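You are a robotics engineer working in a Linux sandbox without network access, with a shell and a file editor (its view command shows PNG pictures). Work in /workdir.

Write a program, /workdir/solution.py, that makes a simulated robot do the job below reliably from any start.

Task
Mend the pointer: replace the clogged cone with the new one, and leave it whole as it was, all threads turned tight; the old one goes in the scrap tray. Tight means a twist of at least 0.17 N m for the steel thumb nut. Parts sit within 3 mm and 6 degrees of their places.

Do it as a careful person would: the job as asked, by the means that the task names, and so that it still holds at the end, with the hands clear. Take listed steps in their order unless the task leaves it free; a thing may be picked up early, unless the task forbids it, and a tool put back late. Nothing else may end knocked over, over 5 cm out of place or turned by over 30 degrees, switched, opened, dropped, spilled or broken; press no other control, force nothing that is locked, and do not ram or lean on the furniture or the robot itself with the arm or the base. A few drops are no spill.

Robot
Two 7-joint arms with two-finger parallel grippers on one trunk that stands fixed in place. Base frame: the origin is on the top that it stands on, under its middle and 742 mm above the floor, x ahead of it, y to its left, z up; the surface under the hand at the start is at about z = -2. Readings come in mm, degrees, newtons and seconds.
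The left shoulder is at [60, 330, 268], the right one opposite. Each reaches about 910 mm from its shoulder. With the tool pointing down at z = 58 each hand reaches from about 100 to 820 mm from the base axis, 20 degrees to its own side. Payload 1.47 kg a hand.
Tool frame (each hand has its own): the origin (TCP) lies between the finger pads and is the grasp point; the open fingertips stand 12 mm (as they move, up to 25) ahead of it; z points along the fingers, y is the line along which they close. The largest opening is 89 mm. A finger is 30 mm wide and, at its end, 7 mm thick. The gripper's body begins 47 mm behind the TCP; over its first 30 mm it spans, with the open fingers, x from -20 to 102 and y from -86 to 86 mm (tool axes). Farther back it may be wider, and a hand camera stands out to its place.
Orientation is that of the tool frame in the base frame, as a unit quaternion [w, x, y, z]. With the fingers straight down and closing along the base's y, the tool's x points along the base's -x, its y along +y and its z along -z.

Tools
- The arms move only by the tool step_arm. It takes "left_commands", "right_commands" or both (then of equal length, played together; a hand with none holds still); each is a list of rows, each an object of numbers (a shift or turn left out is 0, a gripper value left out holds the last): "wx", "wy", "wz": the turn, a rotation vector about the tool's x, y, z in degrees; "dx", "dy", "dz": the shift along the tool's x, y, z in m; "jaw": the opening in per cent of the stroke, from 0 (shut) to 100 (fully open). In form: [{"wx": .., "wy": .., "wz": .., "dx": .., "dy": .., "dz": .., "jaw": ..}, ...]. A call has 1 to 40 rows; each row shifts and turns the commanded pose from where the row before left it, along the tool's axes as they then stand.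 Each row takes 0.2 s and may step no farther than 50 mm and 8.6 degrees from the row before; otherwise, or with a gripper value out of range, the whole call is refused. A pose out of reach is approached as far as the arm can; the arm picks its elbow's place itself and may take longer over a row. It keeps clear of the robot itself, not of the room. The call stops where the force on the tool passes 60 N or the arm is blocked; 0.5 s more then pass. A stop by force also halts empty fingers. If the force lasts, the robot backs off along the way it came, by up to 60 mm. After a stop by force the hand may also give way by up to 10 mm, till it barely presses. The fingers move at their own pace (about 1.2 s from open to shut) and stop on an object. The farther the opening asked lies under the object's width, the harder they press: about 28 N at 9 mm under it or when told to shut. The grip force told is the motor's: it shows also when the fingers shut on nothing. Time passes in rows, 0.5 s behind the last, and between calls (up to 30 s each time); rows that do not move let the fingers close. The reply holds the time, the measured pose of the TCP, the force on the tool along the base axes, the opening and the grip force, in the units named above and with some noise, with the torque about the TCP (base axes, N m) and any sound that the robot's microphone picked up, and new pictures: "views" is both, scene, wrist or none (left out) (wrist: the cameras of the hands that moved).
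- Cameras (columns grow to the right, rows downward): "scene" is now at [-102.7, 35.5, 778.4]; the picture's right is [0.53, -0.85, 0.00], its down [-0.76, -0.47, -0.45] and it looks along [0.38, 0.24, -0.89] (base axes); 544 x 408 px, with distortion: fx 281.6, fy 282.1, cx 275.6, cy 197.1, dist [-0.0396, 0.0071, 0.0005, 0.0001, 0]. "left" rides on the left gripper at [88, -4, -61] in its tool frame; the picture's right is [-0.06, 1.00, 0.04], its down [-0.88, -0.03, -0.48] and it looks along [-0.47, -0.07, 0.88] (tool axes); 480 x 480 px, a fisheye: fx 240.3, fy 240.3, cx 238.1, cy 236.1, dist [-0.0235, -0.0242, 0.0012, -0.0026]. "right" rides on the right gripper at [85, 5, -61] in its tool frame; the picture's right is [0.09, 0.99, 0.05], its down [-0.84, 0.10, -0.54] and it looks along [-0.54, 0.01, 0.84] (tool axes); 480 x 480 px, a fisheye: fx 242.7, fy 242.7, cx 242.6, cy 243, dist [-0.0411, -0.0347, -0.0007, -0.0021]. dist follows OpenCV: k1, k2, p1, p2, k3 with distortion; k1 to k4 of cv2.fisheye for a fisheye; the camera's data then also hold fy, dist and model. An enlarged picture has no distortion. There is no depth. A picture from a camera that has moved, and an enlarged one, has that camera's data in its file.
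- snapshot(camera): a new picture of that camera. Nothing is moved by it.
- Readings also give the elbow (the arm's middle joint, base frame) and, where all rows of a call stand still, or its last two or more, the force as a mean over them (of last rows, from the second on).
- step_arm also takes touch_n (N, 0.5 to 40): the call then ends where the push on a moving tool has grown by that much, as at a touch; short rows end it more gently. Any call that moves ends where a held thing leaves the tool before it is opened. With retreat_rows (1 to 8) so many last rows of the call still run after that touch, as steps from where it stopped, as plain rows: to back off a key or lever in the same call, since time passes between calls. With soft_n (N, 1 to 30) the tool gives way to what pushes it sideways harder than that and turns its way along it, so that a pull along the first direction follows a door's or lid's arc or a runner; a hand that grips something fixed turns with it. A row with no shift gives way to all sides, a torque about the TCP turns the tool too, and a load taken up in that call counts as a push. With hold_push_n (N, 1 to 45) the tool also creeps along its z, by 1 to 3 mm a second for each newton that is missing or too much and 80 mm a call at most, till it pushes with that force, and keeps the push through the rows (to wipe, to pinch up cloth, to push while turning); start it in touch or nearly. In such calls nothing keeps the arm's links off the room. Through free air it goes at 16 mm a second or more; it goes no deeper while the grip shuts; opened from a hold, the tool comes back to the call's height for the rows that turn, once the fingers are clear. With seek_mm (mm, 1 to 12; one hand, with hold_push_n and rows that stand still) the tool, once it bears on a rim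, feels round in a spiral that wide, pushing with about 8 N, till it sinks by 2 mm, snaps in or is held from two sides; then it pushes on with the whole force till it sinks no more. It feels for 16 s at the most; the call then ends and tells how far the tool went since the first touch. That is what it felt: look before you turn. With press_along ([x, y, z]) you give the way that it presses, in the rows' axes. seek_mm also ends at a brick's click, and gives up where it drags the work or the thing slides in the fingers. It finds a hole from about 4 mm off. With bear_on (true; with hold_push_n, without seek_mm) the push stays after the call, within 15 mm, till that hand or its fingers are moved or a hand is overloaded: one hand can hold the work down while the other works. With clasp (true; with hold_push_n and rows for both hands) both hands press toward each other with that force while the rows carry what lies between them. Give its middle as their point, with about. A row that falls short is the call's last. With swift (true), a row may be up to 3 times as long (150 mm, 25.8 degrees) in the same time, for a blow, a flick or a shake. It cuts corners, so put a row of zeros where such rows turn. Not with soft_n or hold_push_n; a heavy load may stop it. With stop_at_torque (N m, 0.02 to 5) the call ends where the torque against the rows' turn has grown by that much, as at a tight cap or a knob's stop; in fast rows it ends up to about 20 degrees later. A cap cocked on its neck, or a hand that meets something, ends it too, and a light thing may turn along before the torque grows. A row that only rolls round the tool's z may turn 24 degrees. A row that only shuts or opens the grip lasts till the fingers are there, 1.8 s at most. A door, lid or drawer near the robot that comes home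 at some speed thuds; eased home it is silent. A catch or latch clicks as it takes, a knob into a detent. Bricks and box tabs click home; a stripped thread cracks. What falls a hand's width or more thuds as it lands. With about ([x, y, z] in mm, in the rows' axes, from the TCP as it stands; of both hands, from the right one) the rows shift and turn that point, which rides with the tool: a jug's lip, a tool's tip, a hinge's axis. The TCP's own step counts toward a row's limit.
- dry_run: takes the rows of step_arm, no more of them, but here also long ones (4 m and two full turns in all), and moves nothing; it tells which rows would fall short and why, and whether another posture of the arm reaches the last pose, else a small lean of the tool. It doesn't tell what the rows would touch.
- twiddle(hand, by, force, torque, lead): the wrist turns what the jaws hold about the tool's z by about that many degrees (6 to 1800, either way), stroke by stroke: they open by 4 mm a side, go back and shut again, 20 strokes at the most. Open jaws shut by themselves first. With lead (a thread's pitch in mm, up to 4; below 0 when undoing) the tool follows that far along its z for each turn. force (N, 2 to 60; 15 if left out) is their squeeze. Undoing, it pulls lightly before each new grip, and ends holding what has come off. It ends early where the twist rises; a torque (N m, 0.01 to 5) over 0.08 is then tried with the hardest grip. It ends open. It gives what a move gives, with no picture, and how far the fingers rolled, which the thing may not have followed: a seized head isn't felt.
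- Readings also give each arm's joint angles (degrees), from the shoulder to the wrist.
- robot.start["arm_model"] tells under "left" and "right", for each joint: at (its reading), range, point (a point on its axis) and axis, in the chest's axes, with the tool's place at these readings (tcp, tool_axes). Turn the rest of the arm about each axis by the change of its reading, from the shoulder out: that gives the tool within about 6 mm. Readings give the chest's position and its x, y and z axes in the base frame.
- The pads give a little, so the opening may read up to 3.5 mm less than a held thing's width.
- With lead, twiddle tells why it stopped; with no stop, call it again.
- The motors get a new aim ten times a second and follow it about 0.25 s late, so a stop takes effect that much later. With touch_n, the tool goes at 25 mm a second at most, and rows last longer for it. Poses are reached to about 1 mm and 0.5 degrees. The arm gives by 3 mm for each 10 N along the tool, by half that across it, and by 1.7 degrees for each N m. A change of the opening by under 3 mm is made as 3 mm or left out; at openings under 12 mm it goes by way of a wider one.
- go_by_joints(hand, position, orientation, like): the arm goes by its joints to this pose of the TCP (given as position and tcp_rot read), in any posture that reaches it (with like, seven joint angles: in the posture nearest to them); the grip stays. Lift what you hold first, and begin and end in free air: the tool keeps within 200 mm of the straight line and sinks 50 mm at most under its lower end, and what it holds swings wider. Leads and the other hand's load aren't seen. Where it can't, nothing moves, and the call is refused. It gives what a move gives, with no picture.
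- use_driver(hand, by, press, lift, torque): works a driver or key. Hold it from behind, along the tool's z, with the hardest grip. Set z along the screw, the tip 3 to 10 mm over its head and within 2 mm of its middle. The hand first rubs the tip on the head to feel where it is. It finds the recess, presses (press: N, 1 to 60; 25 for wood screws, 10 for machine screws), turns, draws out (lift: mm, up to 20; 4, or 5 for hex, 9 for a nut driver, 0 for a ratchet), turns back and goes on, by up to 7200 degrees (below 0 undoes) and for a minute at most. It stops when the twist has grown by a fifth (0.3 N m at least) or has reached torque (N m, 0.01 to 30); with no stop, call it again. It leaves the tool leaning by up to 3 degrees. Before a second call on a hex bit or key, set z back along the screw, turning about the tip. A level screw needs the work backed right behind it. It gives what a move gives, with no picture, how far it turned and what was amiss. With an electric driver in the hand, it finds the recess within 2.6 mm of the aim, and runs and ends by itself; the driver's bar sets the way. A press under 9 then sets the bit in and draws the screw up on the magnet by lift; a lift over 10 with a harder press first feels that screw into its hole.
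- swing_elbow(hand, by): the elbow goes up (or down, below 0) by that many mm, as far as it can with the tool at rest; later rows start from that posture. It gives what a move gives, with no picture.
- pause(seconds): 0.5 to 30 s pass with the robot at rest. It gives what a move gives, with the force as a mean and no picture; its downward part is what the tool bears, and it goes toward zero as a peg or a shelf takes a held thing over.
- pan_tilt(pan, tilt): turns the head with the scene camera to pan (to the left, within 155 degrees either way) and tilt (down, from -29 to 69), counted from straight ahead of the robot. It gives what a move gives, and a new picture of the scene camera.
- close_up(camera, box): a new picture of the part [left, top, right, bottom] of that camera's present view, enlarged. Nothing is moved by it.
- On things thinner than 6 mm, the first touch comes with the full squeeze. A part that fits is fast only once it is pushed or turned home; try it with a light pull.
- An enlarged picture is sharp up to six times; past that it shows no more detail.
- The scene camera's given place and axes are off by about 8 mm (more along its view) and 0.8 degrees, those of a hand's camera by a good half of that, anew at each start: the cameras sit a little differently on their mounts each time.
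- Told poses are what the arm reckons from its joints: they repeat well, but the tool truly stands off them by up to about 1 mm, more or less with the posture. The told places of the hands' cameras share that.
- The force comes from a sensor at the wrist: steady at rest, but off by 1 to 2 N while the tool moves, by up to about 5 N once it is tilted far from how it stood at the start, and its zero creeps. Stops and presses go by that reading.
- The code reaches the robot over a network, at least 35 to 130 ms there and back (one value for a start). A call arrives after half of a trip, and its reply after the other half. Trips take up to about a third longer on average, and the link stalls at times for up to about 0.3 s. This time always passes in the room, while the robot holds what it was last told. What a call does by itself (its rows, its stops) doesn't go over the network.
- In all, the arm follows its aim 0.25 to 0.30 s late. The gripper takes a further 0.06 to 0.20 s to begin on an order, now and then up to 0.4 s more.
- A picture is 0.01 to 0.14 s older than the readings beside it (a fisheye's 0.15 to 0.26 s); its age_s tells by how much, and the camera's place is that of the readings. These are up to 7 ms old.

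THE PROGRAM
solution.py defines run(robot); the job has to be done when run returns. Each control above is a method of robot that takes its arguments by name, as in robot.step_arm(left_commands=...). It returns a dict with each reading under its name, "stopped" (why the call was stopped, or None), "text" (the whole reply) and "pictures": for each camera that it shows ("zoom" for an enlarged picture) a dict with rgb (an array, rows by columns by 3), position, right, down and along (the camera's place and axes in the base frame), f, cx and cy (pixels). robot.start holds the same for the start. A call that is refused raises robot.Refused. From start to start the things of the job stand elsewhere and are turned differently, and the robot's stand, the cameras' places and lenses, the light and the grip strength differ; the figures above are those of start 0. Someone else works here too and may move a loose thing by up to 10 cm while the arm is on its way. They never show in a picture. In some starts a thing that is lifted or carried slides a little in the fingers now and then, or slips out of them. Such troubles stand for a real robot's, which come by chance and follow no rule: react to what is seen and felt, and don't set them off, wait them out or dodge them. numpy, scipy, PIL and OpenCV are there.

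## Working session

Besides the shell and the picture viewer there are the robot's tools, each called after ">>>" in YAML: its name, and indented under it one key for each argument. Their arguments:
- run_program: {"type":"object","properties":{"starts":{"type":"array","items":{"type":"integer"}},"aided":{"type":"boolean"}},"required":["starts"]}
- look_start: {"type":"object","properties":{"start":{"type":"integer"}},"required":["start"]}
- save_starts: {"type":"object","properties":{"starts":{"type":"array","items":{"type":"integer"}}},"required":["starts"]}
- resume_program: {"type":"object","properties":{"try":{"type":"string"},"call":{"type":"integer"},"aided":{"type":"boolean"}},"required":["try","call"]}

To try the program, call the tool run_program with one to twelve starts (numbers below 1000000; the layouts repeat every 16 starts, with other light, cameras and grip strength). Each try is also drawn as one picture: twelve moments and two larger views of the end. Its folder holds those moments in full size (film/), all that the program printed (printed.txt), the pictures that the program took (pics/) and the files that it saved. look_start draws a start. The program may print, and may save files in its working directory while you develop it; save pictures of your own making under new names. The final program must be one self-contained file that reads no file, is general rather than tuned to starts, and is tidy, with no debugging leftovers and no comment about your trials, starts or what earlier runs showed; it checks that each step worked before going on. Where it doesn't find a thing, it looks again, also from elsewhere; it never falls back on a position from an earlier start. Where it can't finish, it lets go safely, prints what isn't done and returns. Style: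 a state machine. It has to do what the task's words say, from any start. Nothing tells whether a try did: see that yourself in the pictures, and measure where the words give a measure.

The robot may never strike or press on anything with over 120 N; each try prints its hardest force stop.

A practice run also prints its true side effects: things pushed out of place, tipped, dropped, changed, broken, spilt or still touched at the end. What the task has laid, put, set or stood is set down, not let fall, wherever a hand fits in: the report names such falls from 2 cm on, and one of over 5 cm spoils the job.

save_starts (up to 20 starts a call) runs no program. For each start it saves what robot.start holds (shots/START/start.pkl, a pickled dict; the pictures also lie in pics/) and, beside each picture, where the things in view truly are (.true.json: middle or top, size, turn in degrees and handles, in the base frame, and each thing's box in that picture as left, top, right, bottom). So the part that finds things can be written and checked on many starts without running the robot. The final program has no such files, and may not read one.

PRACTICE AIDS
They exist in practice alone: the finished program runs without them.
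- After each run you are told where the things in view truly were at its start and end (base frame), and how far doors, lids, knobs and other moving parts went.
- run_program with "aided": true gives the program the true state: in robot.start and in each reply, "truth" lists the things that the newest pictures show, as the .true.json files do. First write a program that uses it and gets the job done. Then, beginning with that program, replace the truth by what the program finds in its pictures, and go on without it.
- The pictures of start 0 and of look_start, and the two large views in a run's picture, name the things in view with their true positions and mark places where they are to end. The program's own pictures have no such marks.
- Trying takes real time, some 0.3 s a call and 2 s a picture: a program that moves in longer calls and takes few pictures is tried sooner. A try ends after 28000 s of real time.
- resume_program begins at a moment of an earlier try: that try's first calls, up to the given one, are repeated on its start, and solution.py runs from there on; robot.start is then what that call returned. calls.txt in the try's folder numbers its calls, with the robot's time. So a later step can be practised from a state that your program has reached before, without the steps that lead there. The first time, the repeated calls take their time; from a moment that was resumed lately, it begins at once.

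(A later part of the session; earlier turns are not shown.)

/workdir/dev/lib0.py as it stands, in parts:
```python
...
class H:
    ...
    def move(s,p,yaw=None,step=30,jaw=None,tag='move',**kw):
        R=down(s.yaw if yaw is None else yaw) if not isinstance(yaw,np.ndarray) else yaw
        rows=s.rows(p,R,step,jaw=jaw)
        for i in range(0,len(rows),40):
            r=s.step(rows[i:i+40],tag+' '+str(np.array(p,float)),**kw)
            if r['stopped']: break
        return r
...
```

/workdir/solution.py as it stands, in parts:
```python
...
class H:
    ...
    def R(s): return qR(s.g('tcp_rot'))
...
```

```bash
cd /workdir && sed -E 's/F=\[[^]]*\] T=\[[^]]*\] w=[0-9.]+ g=[0-9.]+ stop=//; s/left hand out of reach, approached as far as the arm can//' runs/014_start5/printed.txt | cut -c1-190
```

```text
[move [120.78 674.68 330.  ]] t=1.2 p=[121.2 674.4 330.4] yaw=-9.8  []
    J [-84.7, -25.5, 3.8, 124.6, 1.5, 80.4, 88.7] [56.0, 251.0, 555.1] [340.0, -130.0]
[-16.43  -9.12 -56.95 116.84 171.78 -68.37 -80.  ]
[gbj] t=8.6 p=[111.8 625.2 259.7] yaw=-10.1  []
    J [-17.5, -8.7, -56.5, 116.8, 172.4, -68.3, -80.9] [31.9, 367.0, 562.1] [340.0, -130.0]
[move [ 94.73 526.96 190.  ]] t=10.2 p=[ 94.7 527.2 189.9] yaw=-10.0  []
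    J [-26.3, -29.0, -37.8, 145.1, 159.7, -60.0, -60.1] [-49.1, 311.7, 543.9] [170.0, -250.0]
[move [201.42 471.42 190.  ]] t=11.8 p=[201.6 472.1 189.6] yaw=-45.0  []
    J [-6.2, -24.0, -28.1, 144.3, 166.4, -58.0, -70.0] [-18.8, 345.9, 554.1] [170.0, -250.0]
[move [257.8  359.59 190.  ]] t=13.4 p=[258.3 360.3 189.4] yaw=-81.4  []
    J [12.9, -21.1, -15.8, 143.8, 172.8, -56.9, -79.3] [6.1, 357.1, 560.2] [170.0, -250.0]
  z 190 dy -90 r_fail 155 the arm would meet the robot's body; short by 5.0 mm and 0.0
  z 190 dy -120 r_fail 140 the arm would meet the robot's body; short by 4.0 mm and 0.0
  z 190 dy -150 r_fail 125 the arm would meet the robot's body; short by 4.0 mm and 0.0
  z 190 dy -180 r_fail 130 the arm would meet the robot's body; short by 3.0 mm and 0.0
  z 190 dy -60 r_fail 125 the arm would meet the robot's body; short by 4.0 mm and 0.0
  z 190 dy -30 r_fail 160 the arm would meet the robot's body; short by 4.0 mm and 0.0
[move [257.8  359.59 130.  ]] t=14.8 p=[258.1 360.5 128.5] yaw=-81.1  []
    J [13.7, -14.5, -18.4, 149.3, 173.2, -44.9, -80.4] [38.9, 352.2, 564.0] [170.0, -250.0]
  z 130 dy -90 r_fail 145 the arm would meet the robot's body; short by 5.0 mm and 0.0
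  z 130 dy -120 r_fail 125 the arm would meet the robot's body; short by 5.0 mm and 0.0
  z 130 dy -150 r_fail 120 the arm would meet the robot's body; short by 4.0 mm and 0.0
  z 130 dy -180 r_fail 125 the arm would meet the robot's body; short by 4.0 mm and 0.0
  z 130 dy -60 r_fail 130 the arm would meet the robot's body; short by 4.0 mm and 0.0
  z 130 dy -30 r_fail 140 the arm would meet the robot's body; short by 5.0 mm and 0.0
[move [187. 349. 130.]] t=16.3 p=[210.8 353.5 128.7] yaw=-94.5  [": row 3 (row 3: the arm would meet the robot's body; short by 24.0 mm and 7.0 degrees)"]
    J [13.3, -25.6, -15.4, 158.3, 170.6, -46.8, -88.6] [-15.8, 362.0, 554.0] [170.0, 0.0]
[move [187. 349. 130.]] t=17.9 p=[186.5 349.4 129.9] yaw=-131.8  []
    J [24.3, -33.8, -20.7, 162.9, 165.2, -50.2, -115.4] [-44.0, 397.1, 539.0] [10.0, -10.0]
[move [187. 349. 130.]] t=20.1 p=[187.  349.2 130.2] yaw=-161.9  []
    J [70.3, -57.5, -43.7, 167.7, 140.8, -66.7, -100.8] [18.1, 555.9, 457.0] [60.0, -40.0]
[move [187. 349. 130.]] t=21.5 p=[187.  349.3 130.2] yaw=168.1  []
    J [77.7, -65.0, -46.3, 169.0, 136.9, -72.6, -122.5] [44.0, 582.9, 425.0] [30.0, -70.0]
[move [187. 349. 130.]] t=22.9 p=[187.2 349.2 130.8] yaw=137.8  []
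    J [85.7, -73.6, -48.5, 170.3, 133.6, -80.0, -143.9] [78.9, 602.8, 384.1] [0.0, -100.0]
[move [187. 349. 130.]] t=23.9 p=[187.3 349.2 130.9] yaw=130.7  [": row 2 (row 2: the arm would meet the robot's body; short by 0.0 mm and 8.0 degrees)"]
    J [87.2, -75.3, -48.8, 170.6, 133.0, -81.5, -149.3] [85.9, 605.9, 376.2] [0.0, -110.0]
[move [187. 349. 130.]] t=27.5 p=[187.3 349.  128.7] yaw=-115.3  [": row 15 (row 15: the arm would meet the robot's body; short by 0.0 mm and 6.0 degrees)"]
    J [56.5, -46.6, -37.9, 165.8, 148.3, -58.3, -69.0] [-14.9, 501.0, 499.9] [110.0, 0.0]
[move [187. 349. 130.]] t=28.4 p=[187.3 349.  128.6] yaw=-115.4  [": row 1 (row 1: the arm would meet the robot's body; short by 0.0 mm and 7.0 degrees)"]
    J [56.5, -46.6, -37.9, 165.8, 148.3, -58.4, -69.1] [-14.8, 502.0, 499.0] [110.0, 0.0]
[move [187. 349. 130.]] t=29.2 p=[187.3 349.  128.6] yaw=-115.4  [": row 1 (row 1: the arm would meet the robot's body; short by 0.0 mm and 8.0 degrees)"]
    J [56.6, -46.6, -37.9, 165.8, 148.3, -58.4, -69.1] [-14.8, 502.0, 499.0] [110.0, 0.0]
[move [187. 349. 130.]] t=30.0 p=[187.3 349.  128.7] yaw=-115.4  [": row 1 (row 1: the arm would meet the robot's body; short by 1.0 mm and 7.0 degrees)"]
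    J [56.6, -46.6, -37.9, 165.8, 148.3, -58.4, -69.1] [-14.8, 502.0, 499.0] [110.0, 0.0]
[move [187. 349. 190.]] t=31.0 p=[186.7 349.3 160.6] yaw=-108.1  [": row 2 (row 2: the arm would meet the robot's body; short by 9.0 mm and 2.0 degrees)"]
    J [53.5, -48.9, -33.2, 162.1, 152.6, -64.2, -65.3] [-31.0, 501.1, 493.9] [20.0, 0.0]
[move [201.42 471.42 190.  ]] t=33.2 p=[201.8 471.5 190.6] yaw=-45.0  []
    J [28.9, -40.4, -48.1, 146.7, 148.5, -66.4, -42.8] [-63.8, 443.0, 514.0] [170.0, -250.0]
[move [112.09 625.44 260.  ]] t=35.2 p=[112.5 625.9 260.2] yaw=-10.2  []
    J [20.8, -41.3, -67.4, 120.3, 142.1, -81.0, -43.2] [-89.1, 439.3, 501.0] [150.0, -260.0]
[-143.74   -9.18   57.15  116.85 -171.71  -68.38 -100.  ]
[gbj] t=43.0 p=[112.3 625.4 259.9] yaw=-10.0  []
    J [-137.4, -7.6, 52.1, 116.7, -173.3, -68.3, -98.1] [93.0, 356.0, 563.0] [150.0, -260.0]
[move [ 94.73 526.96 190.  ]] t=44.6 p=[ 94.1 526.6 190.3] yaw=-9.9  []
    J [-129.6, -27.9, 35.4, 145.0, -161.8, -59.3, -116.8] [147.1, 272.9, 547.1] [70.0, -10.0]
[move [201.42 471.42 190.  ]] t=46.2 p=[201.1 470.9 189.4] yaw=-45.2  []
    J [-104.3, -31.6, 41.7, 145.4, -157.2, -61.2, -123.7] [124.0, 222.1, 538.1] [70.0, 0.0]
[move [257.8  359.59 190.  ]] t=47.8 p=[257.1 359.3 188.9] yaw=-81.6  []
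    J [-67.9, -31.6, 41.7, 145.5, -157.1, -61.2, -123.8] [47.1, 205.0, 538.0] [70.0, 0.0]
  z 190 dy -90 r_fail 150 the arm would meet the robot's body; short by 4.0 mm and 0.0
  z 190 dy -120 r_fail 130 the arm would meet the robot's body; short by 4.0 mm and 0.0
  z 190 dy -150 r_fail 120 the arm would meet the robot's body; short by 5.0 mm and 0.0
  z 190 dy -180 r_fail 200 joint 5, 7 at its end (1 is at the shoulder); short by 1.0 m
  z 190 dy -60 r_fail 155 the arm would meet the robot's body; short by 4.0 mm and 0.0
  z 190 dy -30 r_fail 150 the arm would meet the robot's body; short by 4.0 mm and 0.0
[move [257.8  359.59 130.  ]] t=49.4 p=[256.8 360.  128.7] yaw=-81.4  []
    J [-69.5, -24.1, 47.8, 150.9, -156.7, -48.5, -121.7] [66.1, 234.9, 550.0] [70.0, -70.0]
  z 130 dy -90 r_fail 150 the arm would meet the robot's body; short by 3.0 mm and 0.0
  z 130 dy -120 r_fail 140 the arm would meet the robot's body; short by 5.0 mm and 0.0
  z 130 dy -150 r_fail 115 the arm would meet the robot's body; short by 5.0 mm and 0.0
  z 130 dy -180 r_fail 200 joint 5, 7 at its end (1 is at the shoulder); short by 1.0 m
  z 130 dy -60 r_fail 130 the arm would meet the robot's body; short by 5.0 mm and 0.0
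  z 130 dy -30 r_fail 145 the arm would meet the robot's body; short by 4.0 mm and 0.0
[move [187. 349. 130.]] t=50.9 p=[208.5 352.5 128.6] yaw=-95.2  [": row 3 (row 3: the arm would meet the robot's body; short by 22.0 mm and 6.0 degrees)"]
    J [-59.4, -33.3, 34.4, 160.1, -156.8, -50.8, -140.0] [22.1, 207.9, 537.1] [60.0, 0.0]
[move [187. 349. 130.]] t=52.5 p=[190.8 350.  130.1] yaw=-124.3  [": row 5 (row 5: the arm would meet the robot's body; short by 4.0 mm and 7.0 degrees)"]
    J [-38.6, -32.3, 19.3, 162.1, -166.7, -49.3, -155.2] [-18.9, 245.0, 542.0] [30.0, -10.0]
[move [187. 349. 130.]] t=54.1 p=[187.9 347.8 129.7] yaw=-159.5  []
    J [-20.2, -30.3, 7.7, 162.0, -174.7, -48.4, -176.5] [-33.9, 288.1, 546.9] [0.0, -40.0]
[move [187. 349. 130.]] t=55.0 p=[187.3 346.9 129.7] yaw=-160.0  [': row 1 (row 1: joint 5, 7 at its end (1 is at the shoulder); short by 1.0 mm and 7.0 degrees)']
    J [-19.4, -30.5, 7.4, 162.1, -174.9, -48.4, -176.3] [-36.0, 289.1, 547.1] [0.0, -40.0]
[move [187. 349. 130.]] t=55.8 p=[187.8 346.2 129.5] yaw=-160.5  [': row 1 (row 1: joint 5, 7 at its end (1 is at the shoulder); short by 1.0 mm and 7.0 degrees)']
    J [-19.0, -30.3, 7.4, 162.0, -174.9, -48.3, -176.5] [-34.9, 290.2, 547.1] [0.0, -40.0]
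[move [187. 349. 130.]] t=56.6 p=[188.2 345.6 129.7] yaw=-160.9  [': row 1 (row 1: joint 5, 7 at its end (1 is at the shoulder); short by 1.0 mm and 7.0 degrees)']
    J [-18.8, -29.9, 8.2, 161.8, -175.0, -48.4, -176.0] [-33.1, 289.9, 548.0] [0.0, -40.0]
[move [187. 349. 130.]] t=58.6 p=[187.5 347.5 129.4] yaw=-116.8  [": row 7 (row 7: the arm would meet the robot's body; short by 0.0 mm and 7.0 degrees)"]
    J [-32.7, -32.1, 16.0, 162.5, -169.0, -49.1, -143.1] [-27.1, 257.1, 543.1] [40.0, 0.0]
[move [187. 349. 130.]] t=59.4 p=[187.6 347.4 129.5] yaw=-116.9  [": row 1 (row 1: the arm would meet the robot's body; short by 0.0 mm and 8.0 degrees)"]
    J [-32.7, -32.1, 16.0, 162.5, -169.0, -49.1, -143.1] [-27.1, 257.1, 543.1] [40.0, 0.0]
[move [187. 349. 130.]] t=60.2 p=[187.6 347.4 129.5] yaw=-116.9  [": row 1 (row 1: the arm would meet the robot's body; short by 0.0 mm and 7.0 degrees)"]
    J [-32.7, -32.1, 16.0, 162.5, -169.0, -49.1, -143.1] [-27.1, 257.1, 543.1] [40.0, 0.0]
[move [187. 349. 130.]] t=61.0 p=[187.6 347.4 129.5] yaw=-116.9  [": row 1 (row 1: the arm would meet the robot's body; short by 1.0 mm and 8.0 degrees)"]
    J [-32.7, -32.1, 16.0, 162.5, -169.0, -49.1, -143.1] [-27.1, 257.1, 543.1] [40.0, 0.0]
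[move [187. 349. 190.]] t=61.8 p=[187.6 347.4 129.5] yaw=-116.9  [": row 1 (row 1: the arm would meet the robot's body; short by 20.0 mm and 5.0 degrees)"]
    J [-32.7, -32.1, 16.0, 162.5, -169.0, -49.1, -143.1] [-27.1, 257.1, 543.1] [40.0, 0.0]
[move [201.42 471.42 190.  ]] t=64.2 p=[200.4 472.8 190. ] yaw=-44.9  []
    J [-64.3, -21.1, 13.9, 143.9, -173.7, -56.8, -99.6] [46.0, 272.0, 560.0] [70.0, -80.0]
[move [112.09 625.44 260.  ]] t=66.2 p=[110.6 625.9 260.1] yaw=-10.1  []
    J [-125.3, -5.8, 41.3, 116.5, -175.4, -68.2, -96.0] [83.1, 358.0, 564.1] [80.0, -300.0]
```

View /workdir/runs/014_start5/film.png

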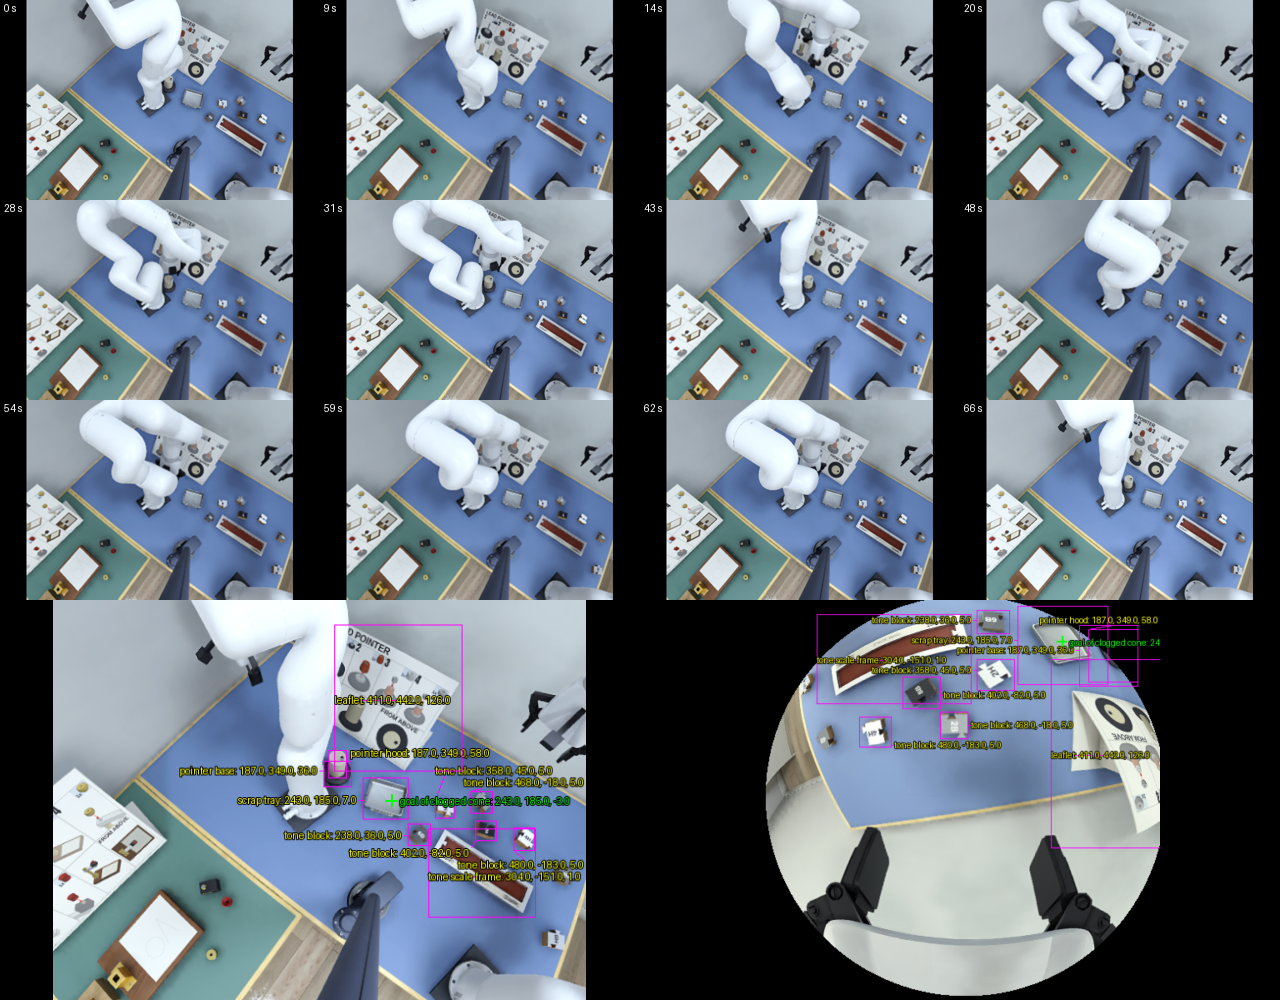

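```bash
cd /workdir && cat > dev/e1.py <<'E'
def run(robot):
    sh={'last':robot.start}; L=H(robot,'left',sh)
    L.move([250,560,300],-40); L.move([250,560,150],-40)
    def s(rows,tag,**kw):
        r=robot.step_arm(left_commands=rows,**kw); sh['last']=r
        for w in rows:
            L.cp=L.cp+L.cR@np.array([w.get(k,0) for k in('dx','dy','dz')])*1000
            L.cR=L.cR@Rot.from_rotvec([w.get(k,0) for k in('wx','wy','wz')],degrees=True).as_matrix()
        print(tag,r['t'],L.cR.T@(L.p-L.cp),Rot.from_matrix(L.cR.T@L.R).as_rotvec(degrees=True),r['left_joint angles'],r['left_contact_force'],r['stopped'])
    for i in range(6): s([{}],'still')
    for i in range(8): s([{'dz':0.001}],'dz1')
    for i in range(6): s([{'dz':0.001}]*5,'dz5')
    for i in range(6): s([{'dz':0.002}]*3,'dz6touch',touch_n=4)
    for i in range(8): s([{'dx':0.0003}],'dx.3')
    for i in range(8): s([{'dx':-0.0003}],'dx-.3')
    for i in range(8): s([{'dy':0.0003}],'dy.3')
    for i in range(8): s([{'dy':-0.0003}],'dy-.3')
    for i in range(4): s([{'dz':-0.01},{},{}],'up'); s([{'dz':0.01},{},{}],'dn')
    for i in range(4): s([{'wz':20}]*3,'roll+'); s([{'wz':-20}]*3,'roll-')
    r=robot.snapshot(camera='left'); print({k:(v if k!='rgb' else 0) for k,v in r['pictures']['left'].items()}); print(r['text'])
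    r=robot.close_up(camera='left',box=[100,100,300,300]); print({k:(v if k!='rgb' else 0) for k,v in r['pictures']['zoom'].items()}); print(r['text'],list(r))
    print(repr(r['pictures']['zoom']['position'][0]),repr(r['pictures']['zoom']['right'][0]),sh['last']['left_tcp_rot'])
E
cat dev/lib0.py dev/e1.py > solution.py
```

```text
(no output)
```

>>> run_program:
  starts: [3]
  aided: true

```text
start 3: the program ran to its end; ended at 77 s after 78 calls; force stops 0; side effects: none; picture: runs/015_start3/film.png
truly, at the start (base frame, mm): new cone middle [345.0, 342.0, 8.0], turned -133.0 degrees; pointer hood middle [307.0, 186.0, 61.0], turned -104.0 degrees; scrap tray top [270.0, 43.0, -4.0], turned -80.0 degrees; leaflet middle [506.0, 164.0, 118.0], turned -98.0 degrees; tone block middle [374.0, -83.0, 4.0], turned -167.0 degrees; tone block middle [423.0, -192.0, 4.0], turned -7.0 degrees; pointer base middle [307.0, 186.0, 38.0], turned -104.0 degrees; scrap tray middle [270.0, 43.0, 5.0], turned -80.0 degrees; tone block middle [248.0, -76.0, 4.0], turned -100.0 degrees
truly, at the end (base frame, mm): new cone middle [345.0, 342.0, 8.0], turned -133.0 degrees; pointer hood middle [307.0, 186.0, 61.0], turned -104.0 degrees; scrap tray top [270.0, 43.0, -4.0], turned -80.0 degrees; leaflet middle [506.0, 164.0, 118.0], turned -98.0 degrees; tone block middle [374.0, -83.0, 4.0], turned -167.0 degrees; pointer base middle [307.0, 186.0, 38.0], turned -104.0 degrees; tone block middle [423.0, -192.0, 4.0], turned -7.0 degrees; scrap tray middle [270.0, 43.0, 5.0], turned -80.0 degrees; tone block middle [248.0, -76.0, 4.0], turned -100.0 degrees; prism head middle [-150.0, 437.0, 10.0], turned 112.0 degrees
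, 9.3, 36.8, 82.7] [0.1, 0.0, -0.1] None
dn 59.7 [-0.21 -0.09 -0.  ] [ 0.03 -0.25 -0.01] [-65.7, -17.1, 16.8, 162.5, 9.0, 34.3, 82.9] [0.0, -0.1, 0.2] None
up 60.9 [-0.65  0.16  0.2 ] [ 0.03 -0.25 -0.01] [-65.4, -19.1, 16.5, 162.0, 9.2, 36.8, 82.8] [0.0, 0.2, -0.1] None
dn 62.1 [-0.36  0.04  0.3 ] [ 0.03 -0.25 -0.01] [-65.5, -17.0, 16.7, 162.5, 9.0, 34.2, 83.0] [0.2, 0.0, 0.0] None
up 63.3 [-0.28 -0.02  0.3 ] [ 0.03 -0.25 -0.01] [-65.3, -19.1, 16.3, 162.0, 9.2, 36.8, 82.8] [0.0, -0.1, -0.1] None
dn 64.5 [-0.58  0.09  0.6 ] [ 0.03 -0.25 -0.01] [-65.4, -17.0, 16.6, 162.5, 8.9, 34.1, 83.1] [-0.4, 0.2, 0.0] None
up 65.7 [-0.19 -0.23  0.6 ] [ 0.03 -0.25 -0.01] [-65.1, -19.1, 16.2, 162.1, 9.1, 36.7, 82.8] [-0.2, 0.1, 0.2] None
dn 66.9 [ 0.09 -0.21 -0.2 ] [ 0.03 -0.25 -0.01] [-65.3, -17.2, 16.4, 162.5, 8.8, 34.3, 83.0] [-0.1, 0.2, -0.2] None
roll+ 68.2 [-0.2   0.03  0.6 ] [ 0.   -0.   -0.02] [-58.2, -16.6, 8.6, 162.7, 4.4, 33.9, 26.4] [0.0, -0.1, -0.2] None
roll- 69.4 [-0.11  0.49  0.3 ] [-0.11  0.04 -0.38] [-66.3, -17.1, 17.7, 162.5, 9.1, 34.1, 83.3] [-0.1, 0.0, 0.0] None
roll+ 70.6 [0.36 0.34 0.3 ] [-0.16  0.01 -0.02] [-56.1, -16.4, 6.3, 162.5, 3.3, 33.9, 27.1] [0.0, -0.2, 0.1] None
roll- 71.8 [0.03 0.5  0.5 ] [-0.15 -0.07 -0.27] [-67.2, -17.2, 18.6, 162.5, 9.8, 34.0, 82.7] [-0.1, -0.2, -0.2] None
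roll+ 73.0 [0.3  0.56 0.5 ] [-0.09 -0.07  0.14] [-56.9, -16.4, 7.2, 162.5, 3.8, 33.9, 26.7] [0.4, -0.1, -0.1] None
roll- 74.2 [0.01 0.64 0.6 ] [-0.25 -0.03 -0.12] [-65.2, -16.9, 16.3, 162.6, 8.5, 33.9, 83.5] [0.2, 0.1, 0.1] None
roll+ 75.4 [-0.08  0.12  0.5 ] [-0.16  0.01  0.14] [-57.3, -16.6, 7.6, 162.7, 4.1, 33.8, 26.5] [0.0, 0.0, -0.1] None
roll- 76.6 [0.14 0.01 0.6 ] [-0.25 -0.03 -0.27] [-65.6, -17.2, 16.8, 162.7, 8.8, 33.9, 83.4] [0.1, 0.0, -0.2] None
{'position': array([178.3, 618.6, 142.2]), 'right': array([0.68, 0.73, 0.08]), 'down': array([ 0.59, -0.6 ,  0.54]), 'along': array([ 0.44, -0.32, -0.84]), 'f': 239.6, 'cx': 243.1, 'cy': 245.2, 'fy': 239.6, 'dist': array([-0.04, -0.02,  0.  , -0.  ]), 'model': 'fisheye', 'age_s': 0.184, 'rgb': 0}
taken
{'position': array([178.4, 618.7, 142.2]), 'right': array([0.68, 0.73, 0.08]), 'down': array([ 0.59, -0.6 ,  0.54]), 'along': array([ 0.44, -0.32, -0.84]), 'f': 415.1, 'cx': 361.0, 'cy': 366.3, 'age_s': 0.187, 'rgb': 0}
1.73 times; it has an f, cx and cy of its own ['stopped', 'text', '1.73 times; it has an f, cx and cy of its own', 'truth', 'pictures']
np.float64(178.4) np.float64(0.6804) [0.001, 0.34, 0.941, 0.002]
```

```bash
cd /workdir && head -78 runs/015_start3/printed.txt | cut -c1-150
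```

```text
[move [250. 560. 300.]] t=2.1 p=[249.9 559.8 299.9] yaw=-40.0 F=[0.4, 0.1, -0.2] T=[0.0, 0.04, 0.0] w=88.8 g=0.0 stop= []
[move [250. 560. 150.]] t=3.9 p=[250.2 560.3 150. ] yaw=-40.0 F=[-0.1, -0.1, 0.0] T=[0.01, -0.03, 0.0] w=88.8 g=0.1 stop= []
still 4.7 [ 0.13  0.15 -0.2 ] [ 0.03 -0.25 -0.01] [-65.6, -29.3, 15.1, 157.0, 9.6, 51.9, 81.8] [-0.1, -0.1, -0.1] None
still 5.5 [ 0.13  0.15 -0.2 ] [ 0.03 -0.25 -0.01] [-65.6, -29.3, 15.1, 157.0, 9.6, 51.9, 81.8] [-0.1, -0.1, -0.1] None
still 6.3 [ 0.13  0.15 -0.2 ] [ 0.03 -0.25 -0.01] [-65.6, -29.3, 15.1, 157.0, 9.6, 51.9, 81.8] [-0.1, 0.0, -0.1] None
still 7.1 [ 0.13  0.15 -0.2 ] [ 0.03 -0.25 -0.01] [-65.6, -29.3, 15.1, 157.0, 9.6, 51.9, 81.8] [-0.1, 0.0, -0.1] None
still 7.9 [ 0.13  0.15 -0.2 ] [ 0.03 -0.25 -0.01] [-65.6, -29.3, 15.1, 157.0, 9.6, 51.9, 81.8] [0.0, 0.0, -0.1] None
still 8.7 [ 0.13  0.15 -0.2 ] [ 0.03 -0.25 -0.01] [-65.6, -29.3, 15.1, 157.0, 9.6, 51.9, 81.8] [0.0, 0.1, -0.2] None
dz1 9.5 [0.21 0.09 0.1 ] [ 0.07 -0.15 -0.01] [-65.6, -29.1, 15.2, 157.1, 9.6, 51.7, 81.8] [0.1, -0.2, 0.0] None
dz1 10.3 [0.35 0.1  0.4 ] [ 0.07 -0.15 -0.01] [-65.6, -29.0, 15.2, 157.2, 9.6, 51.4, 81.8] [0.1, 0.0, -0.3] None
dz1 11.1 [ 0.08 -0.06  0.2 ] [ 0.07 -0.15 -0.01] [-65.5, -28.9, 15.2, 157.3, 9.6, 51.2, 81.8] [0.0, 0.2, -0.1] None
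dz1 11.9 [ 0.09 -0.21  0.4 ] [ 0.03 -0.25 -0.01] [-65.5, -28.8, 15.2, 157.4, 9.6, 50.9, 81.8] [0.3, 0.1, -0.2] None
dz1 12.7 [0.21 0.09 0.5 ] [ 0.03 -0.25 -0.01] [-65.5, -28.6, 15.3, 157.5, 9.6, 50.7, 81.8] [0.2, 0.1, -0.1] None
dz1 13.5 [ 0.15 -0.13  0.9 ] [ 0.03 -0.25 -0.01] [-65.5, -28.5, 15.3, 157.6, 9.6, 50.5, 81.8] [0.2, 0.0, 0.0] None
dz1 14.3 [ 0.01 -0.14  0.7 ] [ 0.03 -0.25 -0.01] [-65.5, -28.4, 15.3, 157.7, 9.6, 50.2, 81.8] [0.1, 0.2, 0.2] None
dz1 15.1 [ 0.01 -0.14 -0.3 ] [ 0.03 -0.25 -0.01] [-65.5, -28.4, 15.3, 157.7, 9.6, 50.2, 81.8] [0.0, 0.1, 0.1] None
dz5 16.7 [0.21 0.09 0.7 ] [ 0.03 -0.25 -0.01] [-65.5, -27.5, 15.4, 158.3, 9.7, 48.8, 81.8] [0.3, 0.0, 0.0] None
dz5 18.2 [0.19 0.23 0.6 ] [ 0.07 -0.15 -0.01] [-65.5, -26.8, 15.6, 158.6, 9.7, 47.8, 81.9] [0.2, 0.1, 0.1] None
dz5 19.9 [ 0.18  0.37 -0.  ] [ 0.03 -0.25 -0.01] [-65.5, -26.1, 15.7, 159.0, 9.7, 46.8, 82.0] [0.0, 0.1, 0.0] None
dz5 21.4 [-0.09  0.21 -0.1 ] [ 0.03 -0.25 -0.01] [-65.5, -25.4, 15.8, 159.5, 9.7, 45.6, 82.0] [0.1, 0.0, 0.2] None
dz5 23.0 [0.13 0.15 0.6 ] [ 0.07 -0.15 -0.01] [-65.5, -24.5, 16.0, 159.8, 9.7, 44.3, 82.1] [0.2, 0.1, 0.0] None
dz5 24.6 [0.08 0.72 0.3 ] [ 0.03 -0.25 -0.01] [-65.5, -23.7, 16.1, 160.2, 9.7, 43.1, 82.1] [0.3, 0.0, -0.2] None
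dz6touch 25.8 [-0.22  0.05  0.1 ] [ 0.03 -0.25 -0.01] [-65.5, -22.9, 16.2, 160.7, 9.7, 41.8, 82.2] [0.3, 0.2, -0.1] None
dz6touch 27.0 [-0.12 -0.29  0.6 ] [ 0.07 -0.15 -0.01] [-65.6, -21.7, 16.4, 161.1, 9.6, 40.3, 82.3] [0.2, 0.1, -0.2] None
dz6touch 28.2 [-0.15  0.13  0.2 ] [ 0.07 -0.15 -0.01] [-65.6, -20.6, 16.5, 161.5, 9.5, 38.8, 82.4] [0.2, 0.2, 0.0] None
dz6touch 29.4 [0.04 0.36 0.5 ] [ 0.07 -0.15 -0.01] [-65.7, -19.4, 16.7, 161.8, 9.4, 37.3, 82.6] [0.0, -0.1, 0.1] None
dz6touch 30.6 [0.03 0.5  0.4 ] [ 0.07 -0.15 -0.01] [-65.8, -18.2, 16.8, 162.1, 9.2, 35.8, 82.7] [0.2, 0.1, 0.0] None
dz6touch 31.8 [0.12 0.29 0.7 ] [ 0.03 -0.25 -0.01] [-65.9, -16.9, 17.0, 162.4, 9.1, 34.1, 82.9] [0.2, -0.1, -0.1] None
dx.3 32.6 [-0.11  0.23  0.6 ] [ 0.03 -0.25 -0.01] [-65.9, -16.9, 17.0, 162.4, 9.1, 34.2, 82.9] [0.2, -0.2, -0.2] None
dx.3 33.4 [-0.41  0.23  0.6 ] [ 0.03 -0.25 -0.01] [-65.9, -16.9, 17.0, 162.4, 9.1, 34.2, 82.9] [0.3, 0.0, -0.1] None
dx.3 34.2 [0.43 0.19 0.7 ] [ 0.03 -0.25 -0.01] [-66.0, -17.0, 16.8, 162.5, 9.0, 34.2, 82.6] [0.1, -0.3, -0.2] None
dx.3 35.0 [-0.01  0.18  0.7 ] [ 0.03 -0.25 -0.01] [-66.0, -17.0, 16.8, 162.5, 9.0, 34.2, 82.7] [0.1, -0.2, -0.1] None
dx.3 35.8 [-0.31  0.18  0.7 ] [ 0.03 -0.25 -0.01] [-66.0, -17.0, 16.8, 162.5, 9.0, 34.2, 82.7] [0.2, -0.2, -0.2] None
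dx.3 36.6 [-0.61  0.18  0.7 ] [ 0.03 -0.25 -0.01] [-66.0, -17.0, 16.8, 162.5, 9.0, 34.2, 82.7] [0.2, -0.2, -0.2] None
dx.3 37.4 [-0.91  0.18  0.7 ] [ 0.03 -0.25 -0.01] [-66.0, -17.0, 16.8, 162.5, 9.0, 34.2, 82.7] [0.0, -0.2, -0.1] None
dx.3 38.2 [-0.12  0.7   0.6 ] [ 0.03 -0.25 -0.01] [-66.1, -16.8, 16.7, 162.4, 8.9, 34.1, 82.6] [0.1, -0.2, -0.2] None
dx-.3 39.0 [0.18 0.7  0.6 ] [ 0.03 -0.25 -0.01] [-66.1, -16.9, 16.7, 162.4, 8.9, 34.1, 82.6] [0.1, -0.2, -0.1] None
dx-.3 39.8 [-0.47  0.19  0.6 ] [ 0.03 -0.25 -0.01] [-66.0, -17.0, 16.8, 162.5, 9.0, 34.1, 82.7] [0.2, -0.1, -0.1] None
dx-.3 40.6 [-0.1   0.26  0.6 ] [ 0.03 -0.25 -0.01] [-66.0, -17.0, 16.8, 162.5, 9.0, 34.1, 82.7] [0.1, -0.2, -0.1] None
dx-.3 41.4 [0.2  0.26 0.6 ] [ 0.03 -0.25 -0.01] [-66.0, -17.0, 16.8, 162.5, 9.0, 34.1, 82.7] [0.3, -0.1, 0.0] None
dx-.3 42.2 [0.5  0.26 0.6 ] [ 0.03 -0.25 -0.01] [-66.0, -17.0, 16.8, 162.5, 9.0, 34.1, 82.7] [0.1, -0.1, -0.1] None
dx-.3 43.0 [-0.2  -0.46  0.6 ] [ 0.03 -0.25 -0.01] [-65.9, -17.1, 16.9, 162.6, 9.1, 34.2, 82.8] [0.0, -0.2, -0.1] None
dx-.3 43.8 [ 0.16 -0.39  0.6 ] [ 0.03 -0.25 -0.01] [-65.9, -17.1, 16.9, 162.6, 9.1, 34.2, 82.8] [0.0, -0.2, -0.2] None
dx-.3 44.6 [0.01 0.64 0.7 ] [ 0.03 -0.25 -0.01] [-65.9, -16.9, 17.0, 162.4, 9.0, 34.1, 82.9] [0.1, -0.1, 0.0] None
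dy.3 45.4 [0.03 0.2  0.8 ] [ 0.03 -0.25 -0.01] [-65.9, -16.9, 17.0, 162.4, 9.0, 34.1, 82.9] [0.2, -0.2, -0.1] None
dy.3 46.2 [ 0.09 -0.02  0.7 ] [ 0.03 -0.25 -0.01] [-65.9, -16.9, 17.0, 162.4, 9.0, 34.1, 82.9] [0.1, -0.1, -0.1] None
dy.3 47.0 [ 0.09 -0.32  0.7 ] [ 0.03 -0.25 -0.01] [-65.9, -16.9, 17.0, 162.4, 9.0, 34.1, 82.9] [0.1, -0.1, 0.0] None
dy.3 47.8 [-0.56  0.31  0.8 ] [ 0.03 -0.25 -0.01] [-65.9, -16.7, 17.1, 162.2, 9.0, 34.1, 83.0] [-0.1, -0.2, 0.1] None
dy.3 48.6 [-0.48 -0.05  0.8 ] [ 0.03 -0.25 -0.01] [-65.9, -16.7, 17.0, 162.2, 9.0, 34.1, 83.0] [-0.1, -0.2, 0.1] None
dy.3 49.4 [-0.48 -0.35  0.8 ] [ 0.03 -0.25 -0.01] [-65.9, -16.7, 17.0, 162.2, 9.0, 34.1, 83.0] [-0.1, -0.2, 0.0] None
dy.3 50.2 [-0.17  0.65  0.8 ] [ 0.07 -0.15 -0.01] [-66.0, -16.3, 17.0, 162.0, 8.8, 34.0, 83.1] [0.0, -0.3, 0.0] None
dy.3 51.0 [-0.18  0.49  0.7 ] [ 0.03 -0.25 -0.01] [-66.0, -16.4, 17.0, 162.0, 8.8, 34.0, 83.1] [0.1, -0.2, 0.0] None
dy-.3 51.8 [-0.18  0.79  0.7 ] [ 0.03 -0.25 -0.01] [-66.0, -16.4, 17.0, 162.0, 8.8, 34.0, 83.1] [0.1, -0.3, 0.0] None
dy-.3 52.5 [0.48 0.02 0.6 ] [ 0.03 -0.25 -0.01] [-66.0, -16.5, 16.9, 162.1, 8.9, 34.0, 82.9] [0.1, -0.1, -0.1] None
dy-.3 53.4 [0.48 0.32 0.7 ] [ 0.03 -0.25 -0.01] [-66.0, -16.5, 17.0, 162.1, 8.9, 34.1, 82.9] [0.1, -0.1, -0.1] None
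dy-.3 54.1 [-0.41  0.18 -0.  ] [ 0.03 -0.25 -0.01] [-65.8, -16.9, 17.0, 162.2, 9.0, 34.3, 83.0] [-0.2, -0.1, -0.2] None
dy-.3 55.0 [-0.41  0.48 -0.  ] [ 0.03 -0.25 -0.01] [-65.8, -16.8, 17.0, 162.2, 9.0, 34.3, 83.0] [-0.2, -0.1, -0.2] None
dy-.3 55.8 [ 0.01  0.04 -0.2 ] [ 0.03 -0.25 -0.01] [-65.8, -17.0, 16.9, 162.4, 9.0, 34.3, 82.9] [0.1, 0.1, -0.1] None
dy-.3 56.5 [ 0.01  0.34 -0.2 ] [ 0.03 -0.25 -0.01] [-65.8, -17.0, 16.9, 162.4, 9.0, 34.3, 82.9] [0.0, 0.1, -0.1] None
dy-.3 57.3 [ 0.01  0.64 -0.2 ] [ 0.03 -0.25 -0.01] [-65.8, -17.0, 16.9, 162.4, 9.0, 34.3, 82.9] [0.0, 0.0, -0.2] None
up 58.5 [-0.1   0.35  0.2 ] [ 0.03 -0.25 -0.01] [-65.5, -19.1, 16.5, 161.9, 9.3, 36.8, 82.7] [0.1, 0.0, -0.1] None
dn 59.7 [-0.21 -0.09 -0.  ] [ 0.03 -0.25 -0.01] [-65.7, -17.1, 16.8, 162.5, 9.0, 34.3, 82.9] [0.0, -0.1, 0.2] None
up 60.9 [-0.65  0.16  0.2 ] [ 0.03 -0.25 -0.01] [-65.4, -19.1, 16.5, 162.0, 9.2, 36.8, 82.8] [0.0, 0.2, -0.1] None
dn 62.1 [-0.36  0.04  0.3 ] [ 0.03 -0.25 -0.01] [-65.5, -17.0, 16.7, 162.5, 9.0, 34.2, 83.0] [0.2, 0.0, 0.0] None
up 63.3 [-0.28 -0.02  0.3 ] [ 0.03 -0.25 -0.01] [-65.3, -19.1, 16.3, 162.0, 9.2, 36.8, 82.8] [0.0, -0.1, -0.1] None
dn 64.5 [-0.58  0.09  0.6 ] [ 0.03 -0.25 -0.01] [-65.4, -17.0, 16.6, 162.5, 8.9, 34.1, 83.1] [-0.4, 0.2, 0.0] None
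up 65.7 [-0.19 -0.23  0.6 ] [ 0.03 -0.25 -0.01] [-65.1, -19.1, 16.2, 162.1, 9.1, 36.7, 82.8] [-0.2, 0.1, 0.2] None
dn 66.9 [ 0.09 -0.21 -0.2 ] [ 0.03 -0.25 -0.01] [-65.3, -17.2, 16.4, 162.5, 8.8, 34.3, 83.0] [-0.1, 0.2, -0.2] None
roll+ 68.2 [-0.2   0.03  0.6 ] [ 0.   -0.   -0.02] [-58.2, -16.6, 8.6, 162.7, 4.4, 33.9, 26.4] [0.0, -0.1, -0.2] None
roll- 69.4 [-0.11  0.49  0.3 ] [-0.11  0.04 -0.38] [-66.3, -17.1, 17.7, 162.5, 9.1, 34.1, 83.3] [-0.1, 0.0, 0.0] None
roll+ 70.6 [0.36 0.34 0.3 ] [-0.16  0.01 -0.02] [-56.1, -16.4, 6.3, 162.5, 3.3, 33.9, 27.1] [0.0, -0.2, 0.1] None
roll- 71.8 [0.03 0.5  0.5 ] [-0.15 -0.07 -0.27] [-67.2, -17.2, 18.6, 162.5, 9.8, 34.0, 82.7] [-0.1, -0.2, -0.2] None
roll+ 73.0 [0.3  0.56 0.5 ] [-0.09 -0.07  0.14] [-56.9, -16.4, 7.2, 162.5, 3.8, 33.9, 26.7] [0.4, -0.1, -0.1] None
roll- 74.2 [0.01 0.64 0.6 ] [-0.25 -0.03 -0.12] [-65.2, -16.9, 16.3, 162.6, 8.5, 33.9, 83.5] [0.2, 0.1, 0.1] None
roll+ 75.4 [-0.08  0.12  0.5 ] [-0.16  0.01  0.14] [-57.3, -16.6, 7.6, 162.7, 4.1, 33.8, 26.5] [0.0, 0.0, -0.1] None
roll- 76.6 [0.14 0.01 0.6 ] [-0.25 -0.03 -0.27] [-65.6, -17.2, 16.8, 162.7, 8.8, 33.9, 83.4] [0.1, 0.0, -0.2] None
{'position': array([178.3, 618.6, 142.2]), 'right': array([0.68, 0.73, 0.08]), 'down': array([ 0.59, -0.6 ,  0.54]), 'along': array([ 0.44, -0.32, -0.
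taken
```

```bash
cd /workdir && mkdir -p src && cat > src/a_geometry.py <<'E'
import cv2
import numpy as np
from scipy import ndimage
from scipy.optimize import least_squares
from scipy.spatial.transform import Rotation

UP = np.array([0.0, 0.0, 1.0])


class Trouble(Exception):
    """A step did not work; the message tells what was seen or felt."""


# ---------------------------------------------------------------- geometry

def wrap(angle):
    return (angle + 180) % 360 - 180


def heading(angle):
    """Level unit vector(s) at an azimuth in degrees."""
    a = np.radians(angle)
    return np.stack([np.cos(a), np.sin(a), 0 * a], -1)


def azimuth(v):
    return float(np.degrees(np.arctan2(v[1], v[0])))


def apart(p, q):
    """Level distance of two points."""
    return float(np.hypot(p[0] - q[0], p[1] - q[1]))


def at_height(p, z):
    return np.array([p[0], p[1], z], float)


def turned(degrees):
    return Rotation.from_rotvec(degrees, degrees=True).as_matrix()


def downward(yaw):
    """Tool axes with the fingers down and the camera looking toward the azimuth yaw."""
    return np.stack([-heading(yaw), heading(yaw + 90), -UP], 1)


def leaning(toward, dip):
    """Tool axes with the fingers dipping toward an azimuth and the camera to their left."""
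    z = heading(toward) * np.cos(np.radians(dip)) - UP * np.sin(np.radians(dip))
    x = heading(toward + 90)
    return np.stack([x, np.cross(z, x), z], 1)


def tip_lead(opening):
    """How far the fingertips stand ahead of the TCP; they swing on 55 mm links."""
    return np.sqrt(55 ** 2 - (opening / 2 - 8.9) ** 2) - 30.0

E
cat > src/b_arm.py <<'E'

# ---------------------------------------------------------------- arms

class Arm:
    """One arm: keeps its readings and its commanded pose, and turns poses into rows."""

    STROKE = 89.0

    def __init__(self, robot, side, readings):
        self.robot, self.side, self.readings = robot, side, readings
        shoulder = robot.start["arm_model"][side]["point"][0]
        self.foot = at_height(np.add(shoulder, robot.start["chest position"]), 0)
        self.resync()

    def read(self, name):
        return np.array(self.readings[f"{self.side}_{name}"], float)

    @property
    def position(self):
        return self.read("position")

    @property
    def axes(self):
        return Rotation.from_quat(np.roll(self.read("tcp_rot"), -1)).as_matrix()

    @property
    def width(self):
        return float(self.read("width"))

    @property
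    def flipped(self):
        """Whether the wrist is turned over, which lets the tool come close to the arm's foot."""
        return abs(self.read("joint angles")[4]) > 90

    def polar(self, p):
        return apart(p, self.foot), azimuth(p - self.foot)

    def roll(self, p=None, yaw=None):
        """Yaw counted from the outward direction, in (-360, 0), a span the wrist can sweep."""
        if p is None:
            p, yaw = self.aim, azimuth(-self.aim_axes[:, 0])
        return (yaw - self.polar(p)[1]) % 360 - 360

    def resync(self):
        self.aim, self.aim_axes = self.position, self.axes

    def call(self, tool, **arguments):
        try:
            reply = getattr(self.robot, tool)(**arguments)
        except self.robot.Refused as refusal:
            raise Trouble(f"{tool} was refused: {refusal}") from None
        self.readings.update(reply)
        return reply

    def rows_to(self, p, axes=None, step=30.0, opening=None):
        """Rows for a straight move; the commanded pose advances to its end."""
        axes = self.aim_axes if axes is None else axes
        turn = Rotation.from_matrix(self.aim_axes.T @ axes).as_rotvec(degrees=True)
        shift = p - self.aim
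        count = int(np.ceil(max(np.linalg.norm(shift) / step, np.linalg.norm(turn) / 8.2, 1)))
        rows = []
        for i in range(count):
            local = (self.aim_axes @ turned(turn * i / count)).T @ shift / 1000
            values = np.r_[local, turn] / count
            rows.append(dict(zip(("dx", "dy", "dz", "wx", "wy", "wz"), values.tolist())))
        if opening is not None:
            rows[0].update(self.jaw_row(opening))
        self.aim, self.aim_axes = np.array(p, float), axes
        return rows

    def jaw_row(self, opening):
        return {"jaw": float(np.clip(100 * opening / self.STROKE, 0, 100))}

    def play(self, rows, **options):
        """Runs rows; returns why they were stopped, or None. Falling short is trouble."""
        for first in range(0, len(rows), 40):
            reply = self.call("step_arm", **{f"{self.side}_commands": rows[first:first + 40]},
                              **options)
            short = "out of reach" in reply["text"]
            if short or reply["stopped"] or "hold_push_n" in options:
                self.resync()
            if reply["stopped"]:
                return reply["stopped"]
            if short:
                raise Trouble(f"the {self.side} hand cannot reach its aim")
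        return None

    def play_freely(self, rows):
        stop = self.play(rows)
        if stop:
            raise Trouble(f"the {self.side} hand was stopped: {stop}")

    def move(self, p, axes=None, step=30.0, opening=None):
        self.play_freely(self.rows_to(p, axes, step, opening) + [{}])

    def arc_to(self, p, yaw, step=35.0):
        """Rows that take the downward tool round the arm's foot to a place and yaw."""
        start = np.r_[self.polar(self.aim), self.aim[2], self.roll()]
        change = np.r_[self.polar(p), p[2], self.roll(p, yaw)] - start
        length = np.linalg.norm([change[0], np.radians(change[1]) * start[0], change[2]])
        count = int(np.ceil(max(length / step, abs(change[1] + change[3]) / 8, 1)))
        rows = []
        for share in np.arange(1, count + 1) / count:
            reach, bearing, z, roll = start + share * change
            rows += self.rows_to(self.foot + reach * heading(bearing) + z * UP,
                                 downward(bearing + roll), 48)
        return rows

    def take_posture(self, p, yaw, joints):
        turn = np.roll(Rotation.from_matrix(downward(yaw)).as_quat(), 1)
        reply = self.call("go_by_joints", hand=self.side, position=p.tolist(),
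                          orientation=turn.tolist(), like=[float(j) for j in joints])
        self.aim, self.aim_axes = p, downward(yaw)
        if reply["stopped"]:
            self.resync()
            raise Trouble(f"the {self.side} arm was stopped: {reply['stopped']}")

E
cat > dev/collect1.py <<'E'
import pickle
np.set_printoptions(precision=1,suppress=True,linewidth=200)
def project(pic,P):
    d=np.asarray(P,float)-pic['position']
    x,y,z=d@pic['right'],d@pic['down'],d@pic['along']
    r=np.hypot(x,y)+1e-12; th=np.arctan2(r,z); k=pic['dist']
    td=th*(1+k[0]*th**2+k[1]*th**4+k[2]*th**6+k[3]*th**8)
    return np.stack([pic['f']*x/r*td+pic['cx'],pic['f']*y/r*td+pic['cy']],-1)
def run(robot):
    rd=dict(robot.start); L=Arm(robot,'left',rd); R=Arm(robot,'right',rd); out=[]; T={}
    def keep(tag,r):
        tt=r.get('truth'); tt=tt.get('things',tt) if isinstance(tt,dict) else tt
        for t in tt or []:
            if 'centre' in t: T[t['name']]=t
        for k,p in r['pictures'].items():
            out.append(dict(tag=tag,cam=k,pic={**p,'rgb':cv2.imencode('.png',p['rgb'])[1]},p=L.position,R=L.axes,w=L.width,truth=tt))
        return p
    def log(tag): print(tag,rd['t'],L.position-L.aim,L.read('joint angles'))
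    def zoom(tag,pic,P,half):
        u=project(pic,P); keep(tag,robot.close_up(camera='left',box=[int(max(0,u[0]-half)),int(max(0,u[1]-half)),int(min(480,u[0]+half)),int(min(480,u[1]+half))]))
    keep('start',robot.start)
    try:
        for a in (L,R): a.move(at_height(a.aim,380))
        R.take_posture(R.foot+300*heading(10)+340*UP,-50,[10,-35,0,130,0,82,-120])
        L.take_posture(L.foot+300*heading(-30)+350*UP,-120,[30,-35,0,130,0,82,90]); log('gbj')
        for az in (-30,20,70):
            L.play_freely(L.arc_to(L.foot+300*heading(az)+340*UP,az-90)+[{}]); log('survey')
            keep('survey',robot.snapshot(camera='left'))
        keep('survey',robot.pan_tilt(pan=25,tilt=62))
        h=T['pointer hood']; c=at_height(h['centre'],h['foot_top_z'][1]); r,az=L.polar(c)
        k=T['new cone']; kc=at_height(k['centre'],k['foot_top_z'][1])
        def flip():
            L.play_freely(L.arc_to(L.foot+300*heading(80)+340*UP,-10))
            L.take_posture(L.foot+260*heading(80)+260*UP,-10,[-60,-17,-15,126,172,-70,-82]); log('flip')
        if r<250: flip()
        m=L.foot+max(r,185)*heading(az)+c[2]*UP
        L.play_freely(L.arc_to(L.foot+min(max(r,185),260)*heading(70)+230*UP,-20))
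        L.play_freely(L.arc_to(at_height(m,230),az-90)+[{}]); log('over')
        for roll,dz,dx,dy in ((-90,120,0,0),(-60,30,0,0),(-60,80,-20,0),(-105,30,0,0),(-105,50,60,0),(-150,30,0,0),(-150,80,0,20)):
            ax=downward(az+roll); p=m+dz*UP-dx*ax[:,0]-dy*ax[:,1]
            try: L.play_freely(L.arc_to(p,az+roll)+[{}]); log('view')
            except Trouble as e: print(e,rd['text'][-200:]); continue
            pic=keep('hood_wide',robot.snapshot(camera='left'))
            zoom('hood',pic,c-UP*45,240*75/np.linalg.norm(c-UP*45-pic['position']))
            zoom('tube',pic,c-UP*5,max(40,240*30/np.linalg.norm(c-pic['position'])))
        L.play_freely(L.arc_to(at_height(m,170),az-100)); log('up')
        L.call('swing_elbow',hand='left',by=100); log('swing'); print(rd['text'][-100:])
        r,az=L.polar(kc)
        if r<235 and not L.flipped: 
            L.move(at_height(L.aim,340)); flip()
        for z in (170,135):
            L.play_freely(L.arc_to(at_height(kc,z),az-(130 if r<200 else 50))+[{}]); log('cone')
            pic=keep('cone_wide',robot.snapshot(camera='left'))
            zoom('cone',pic,kc-UP*12,45)
    except Trouble as e: print('TROUBLE',e,rd['text'][-200:])
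    pickle.dump(out,open('data.pkl','wb'))
    print('.'*10)
E
cat src/a_geometry.py src/b_arm.py dev/collect1.py > solution.py
```

```text
(no output)
```

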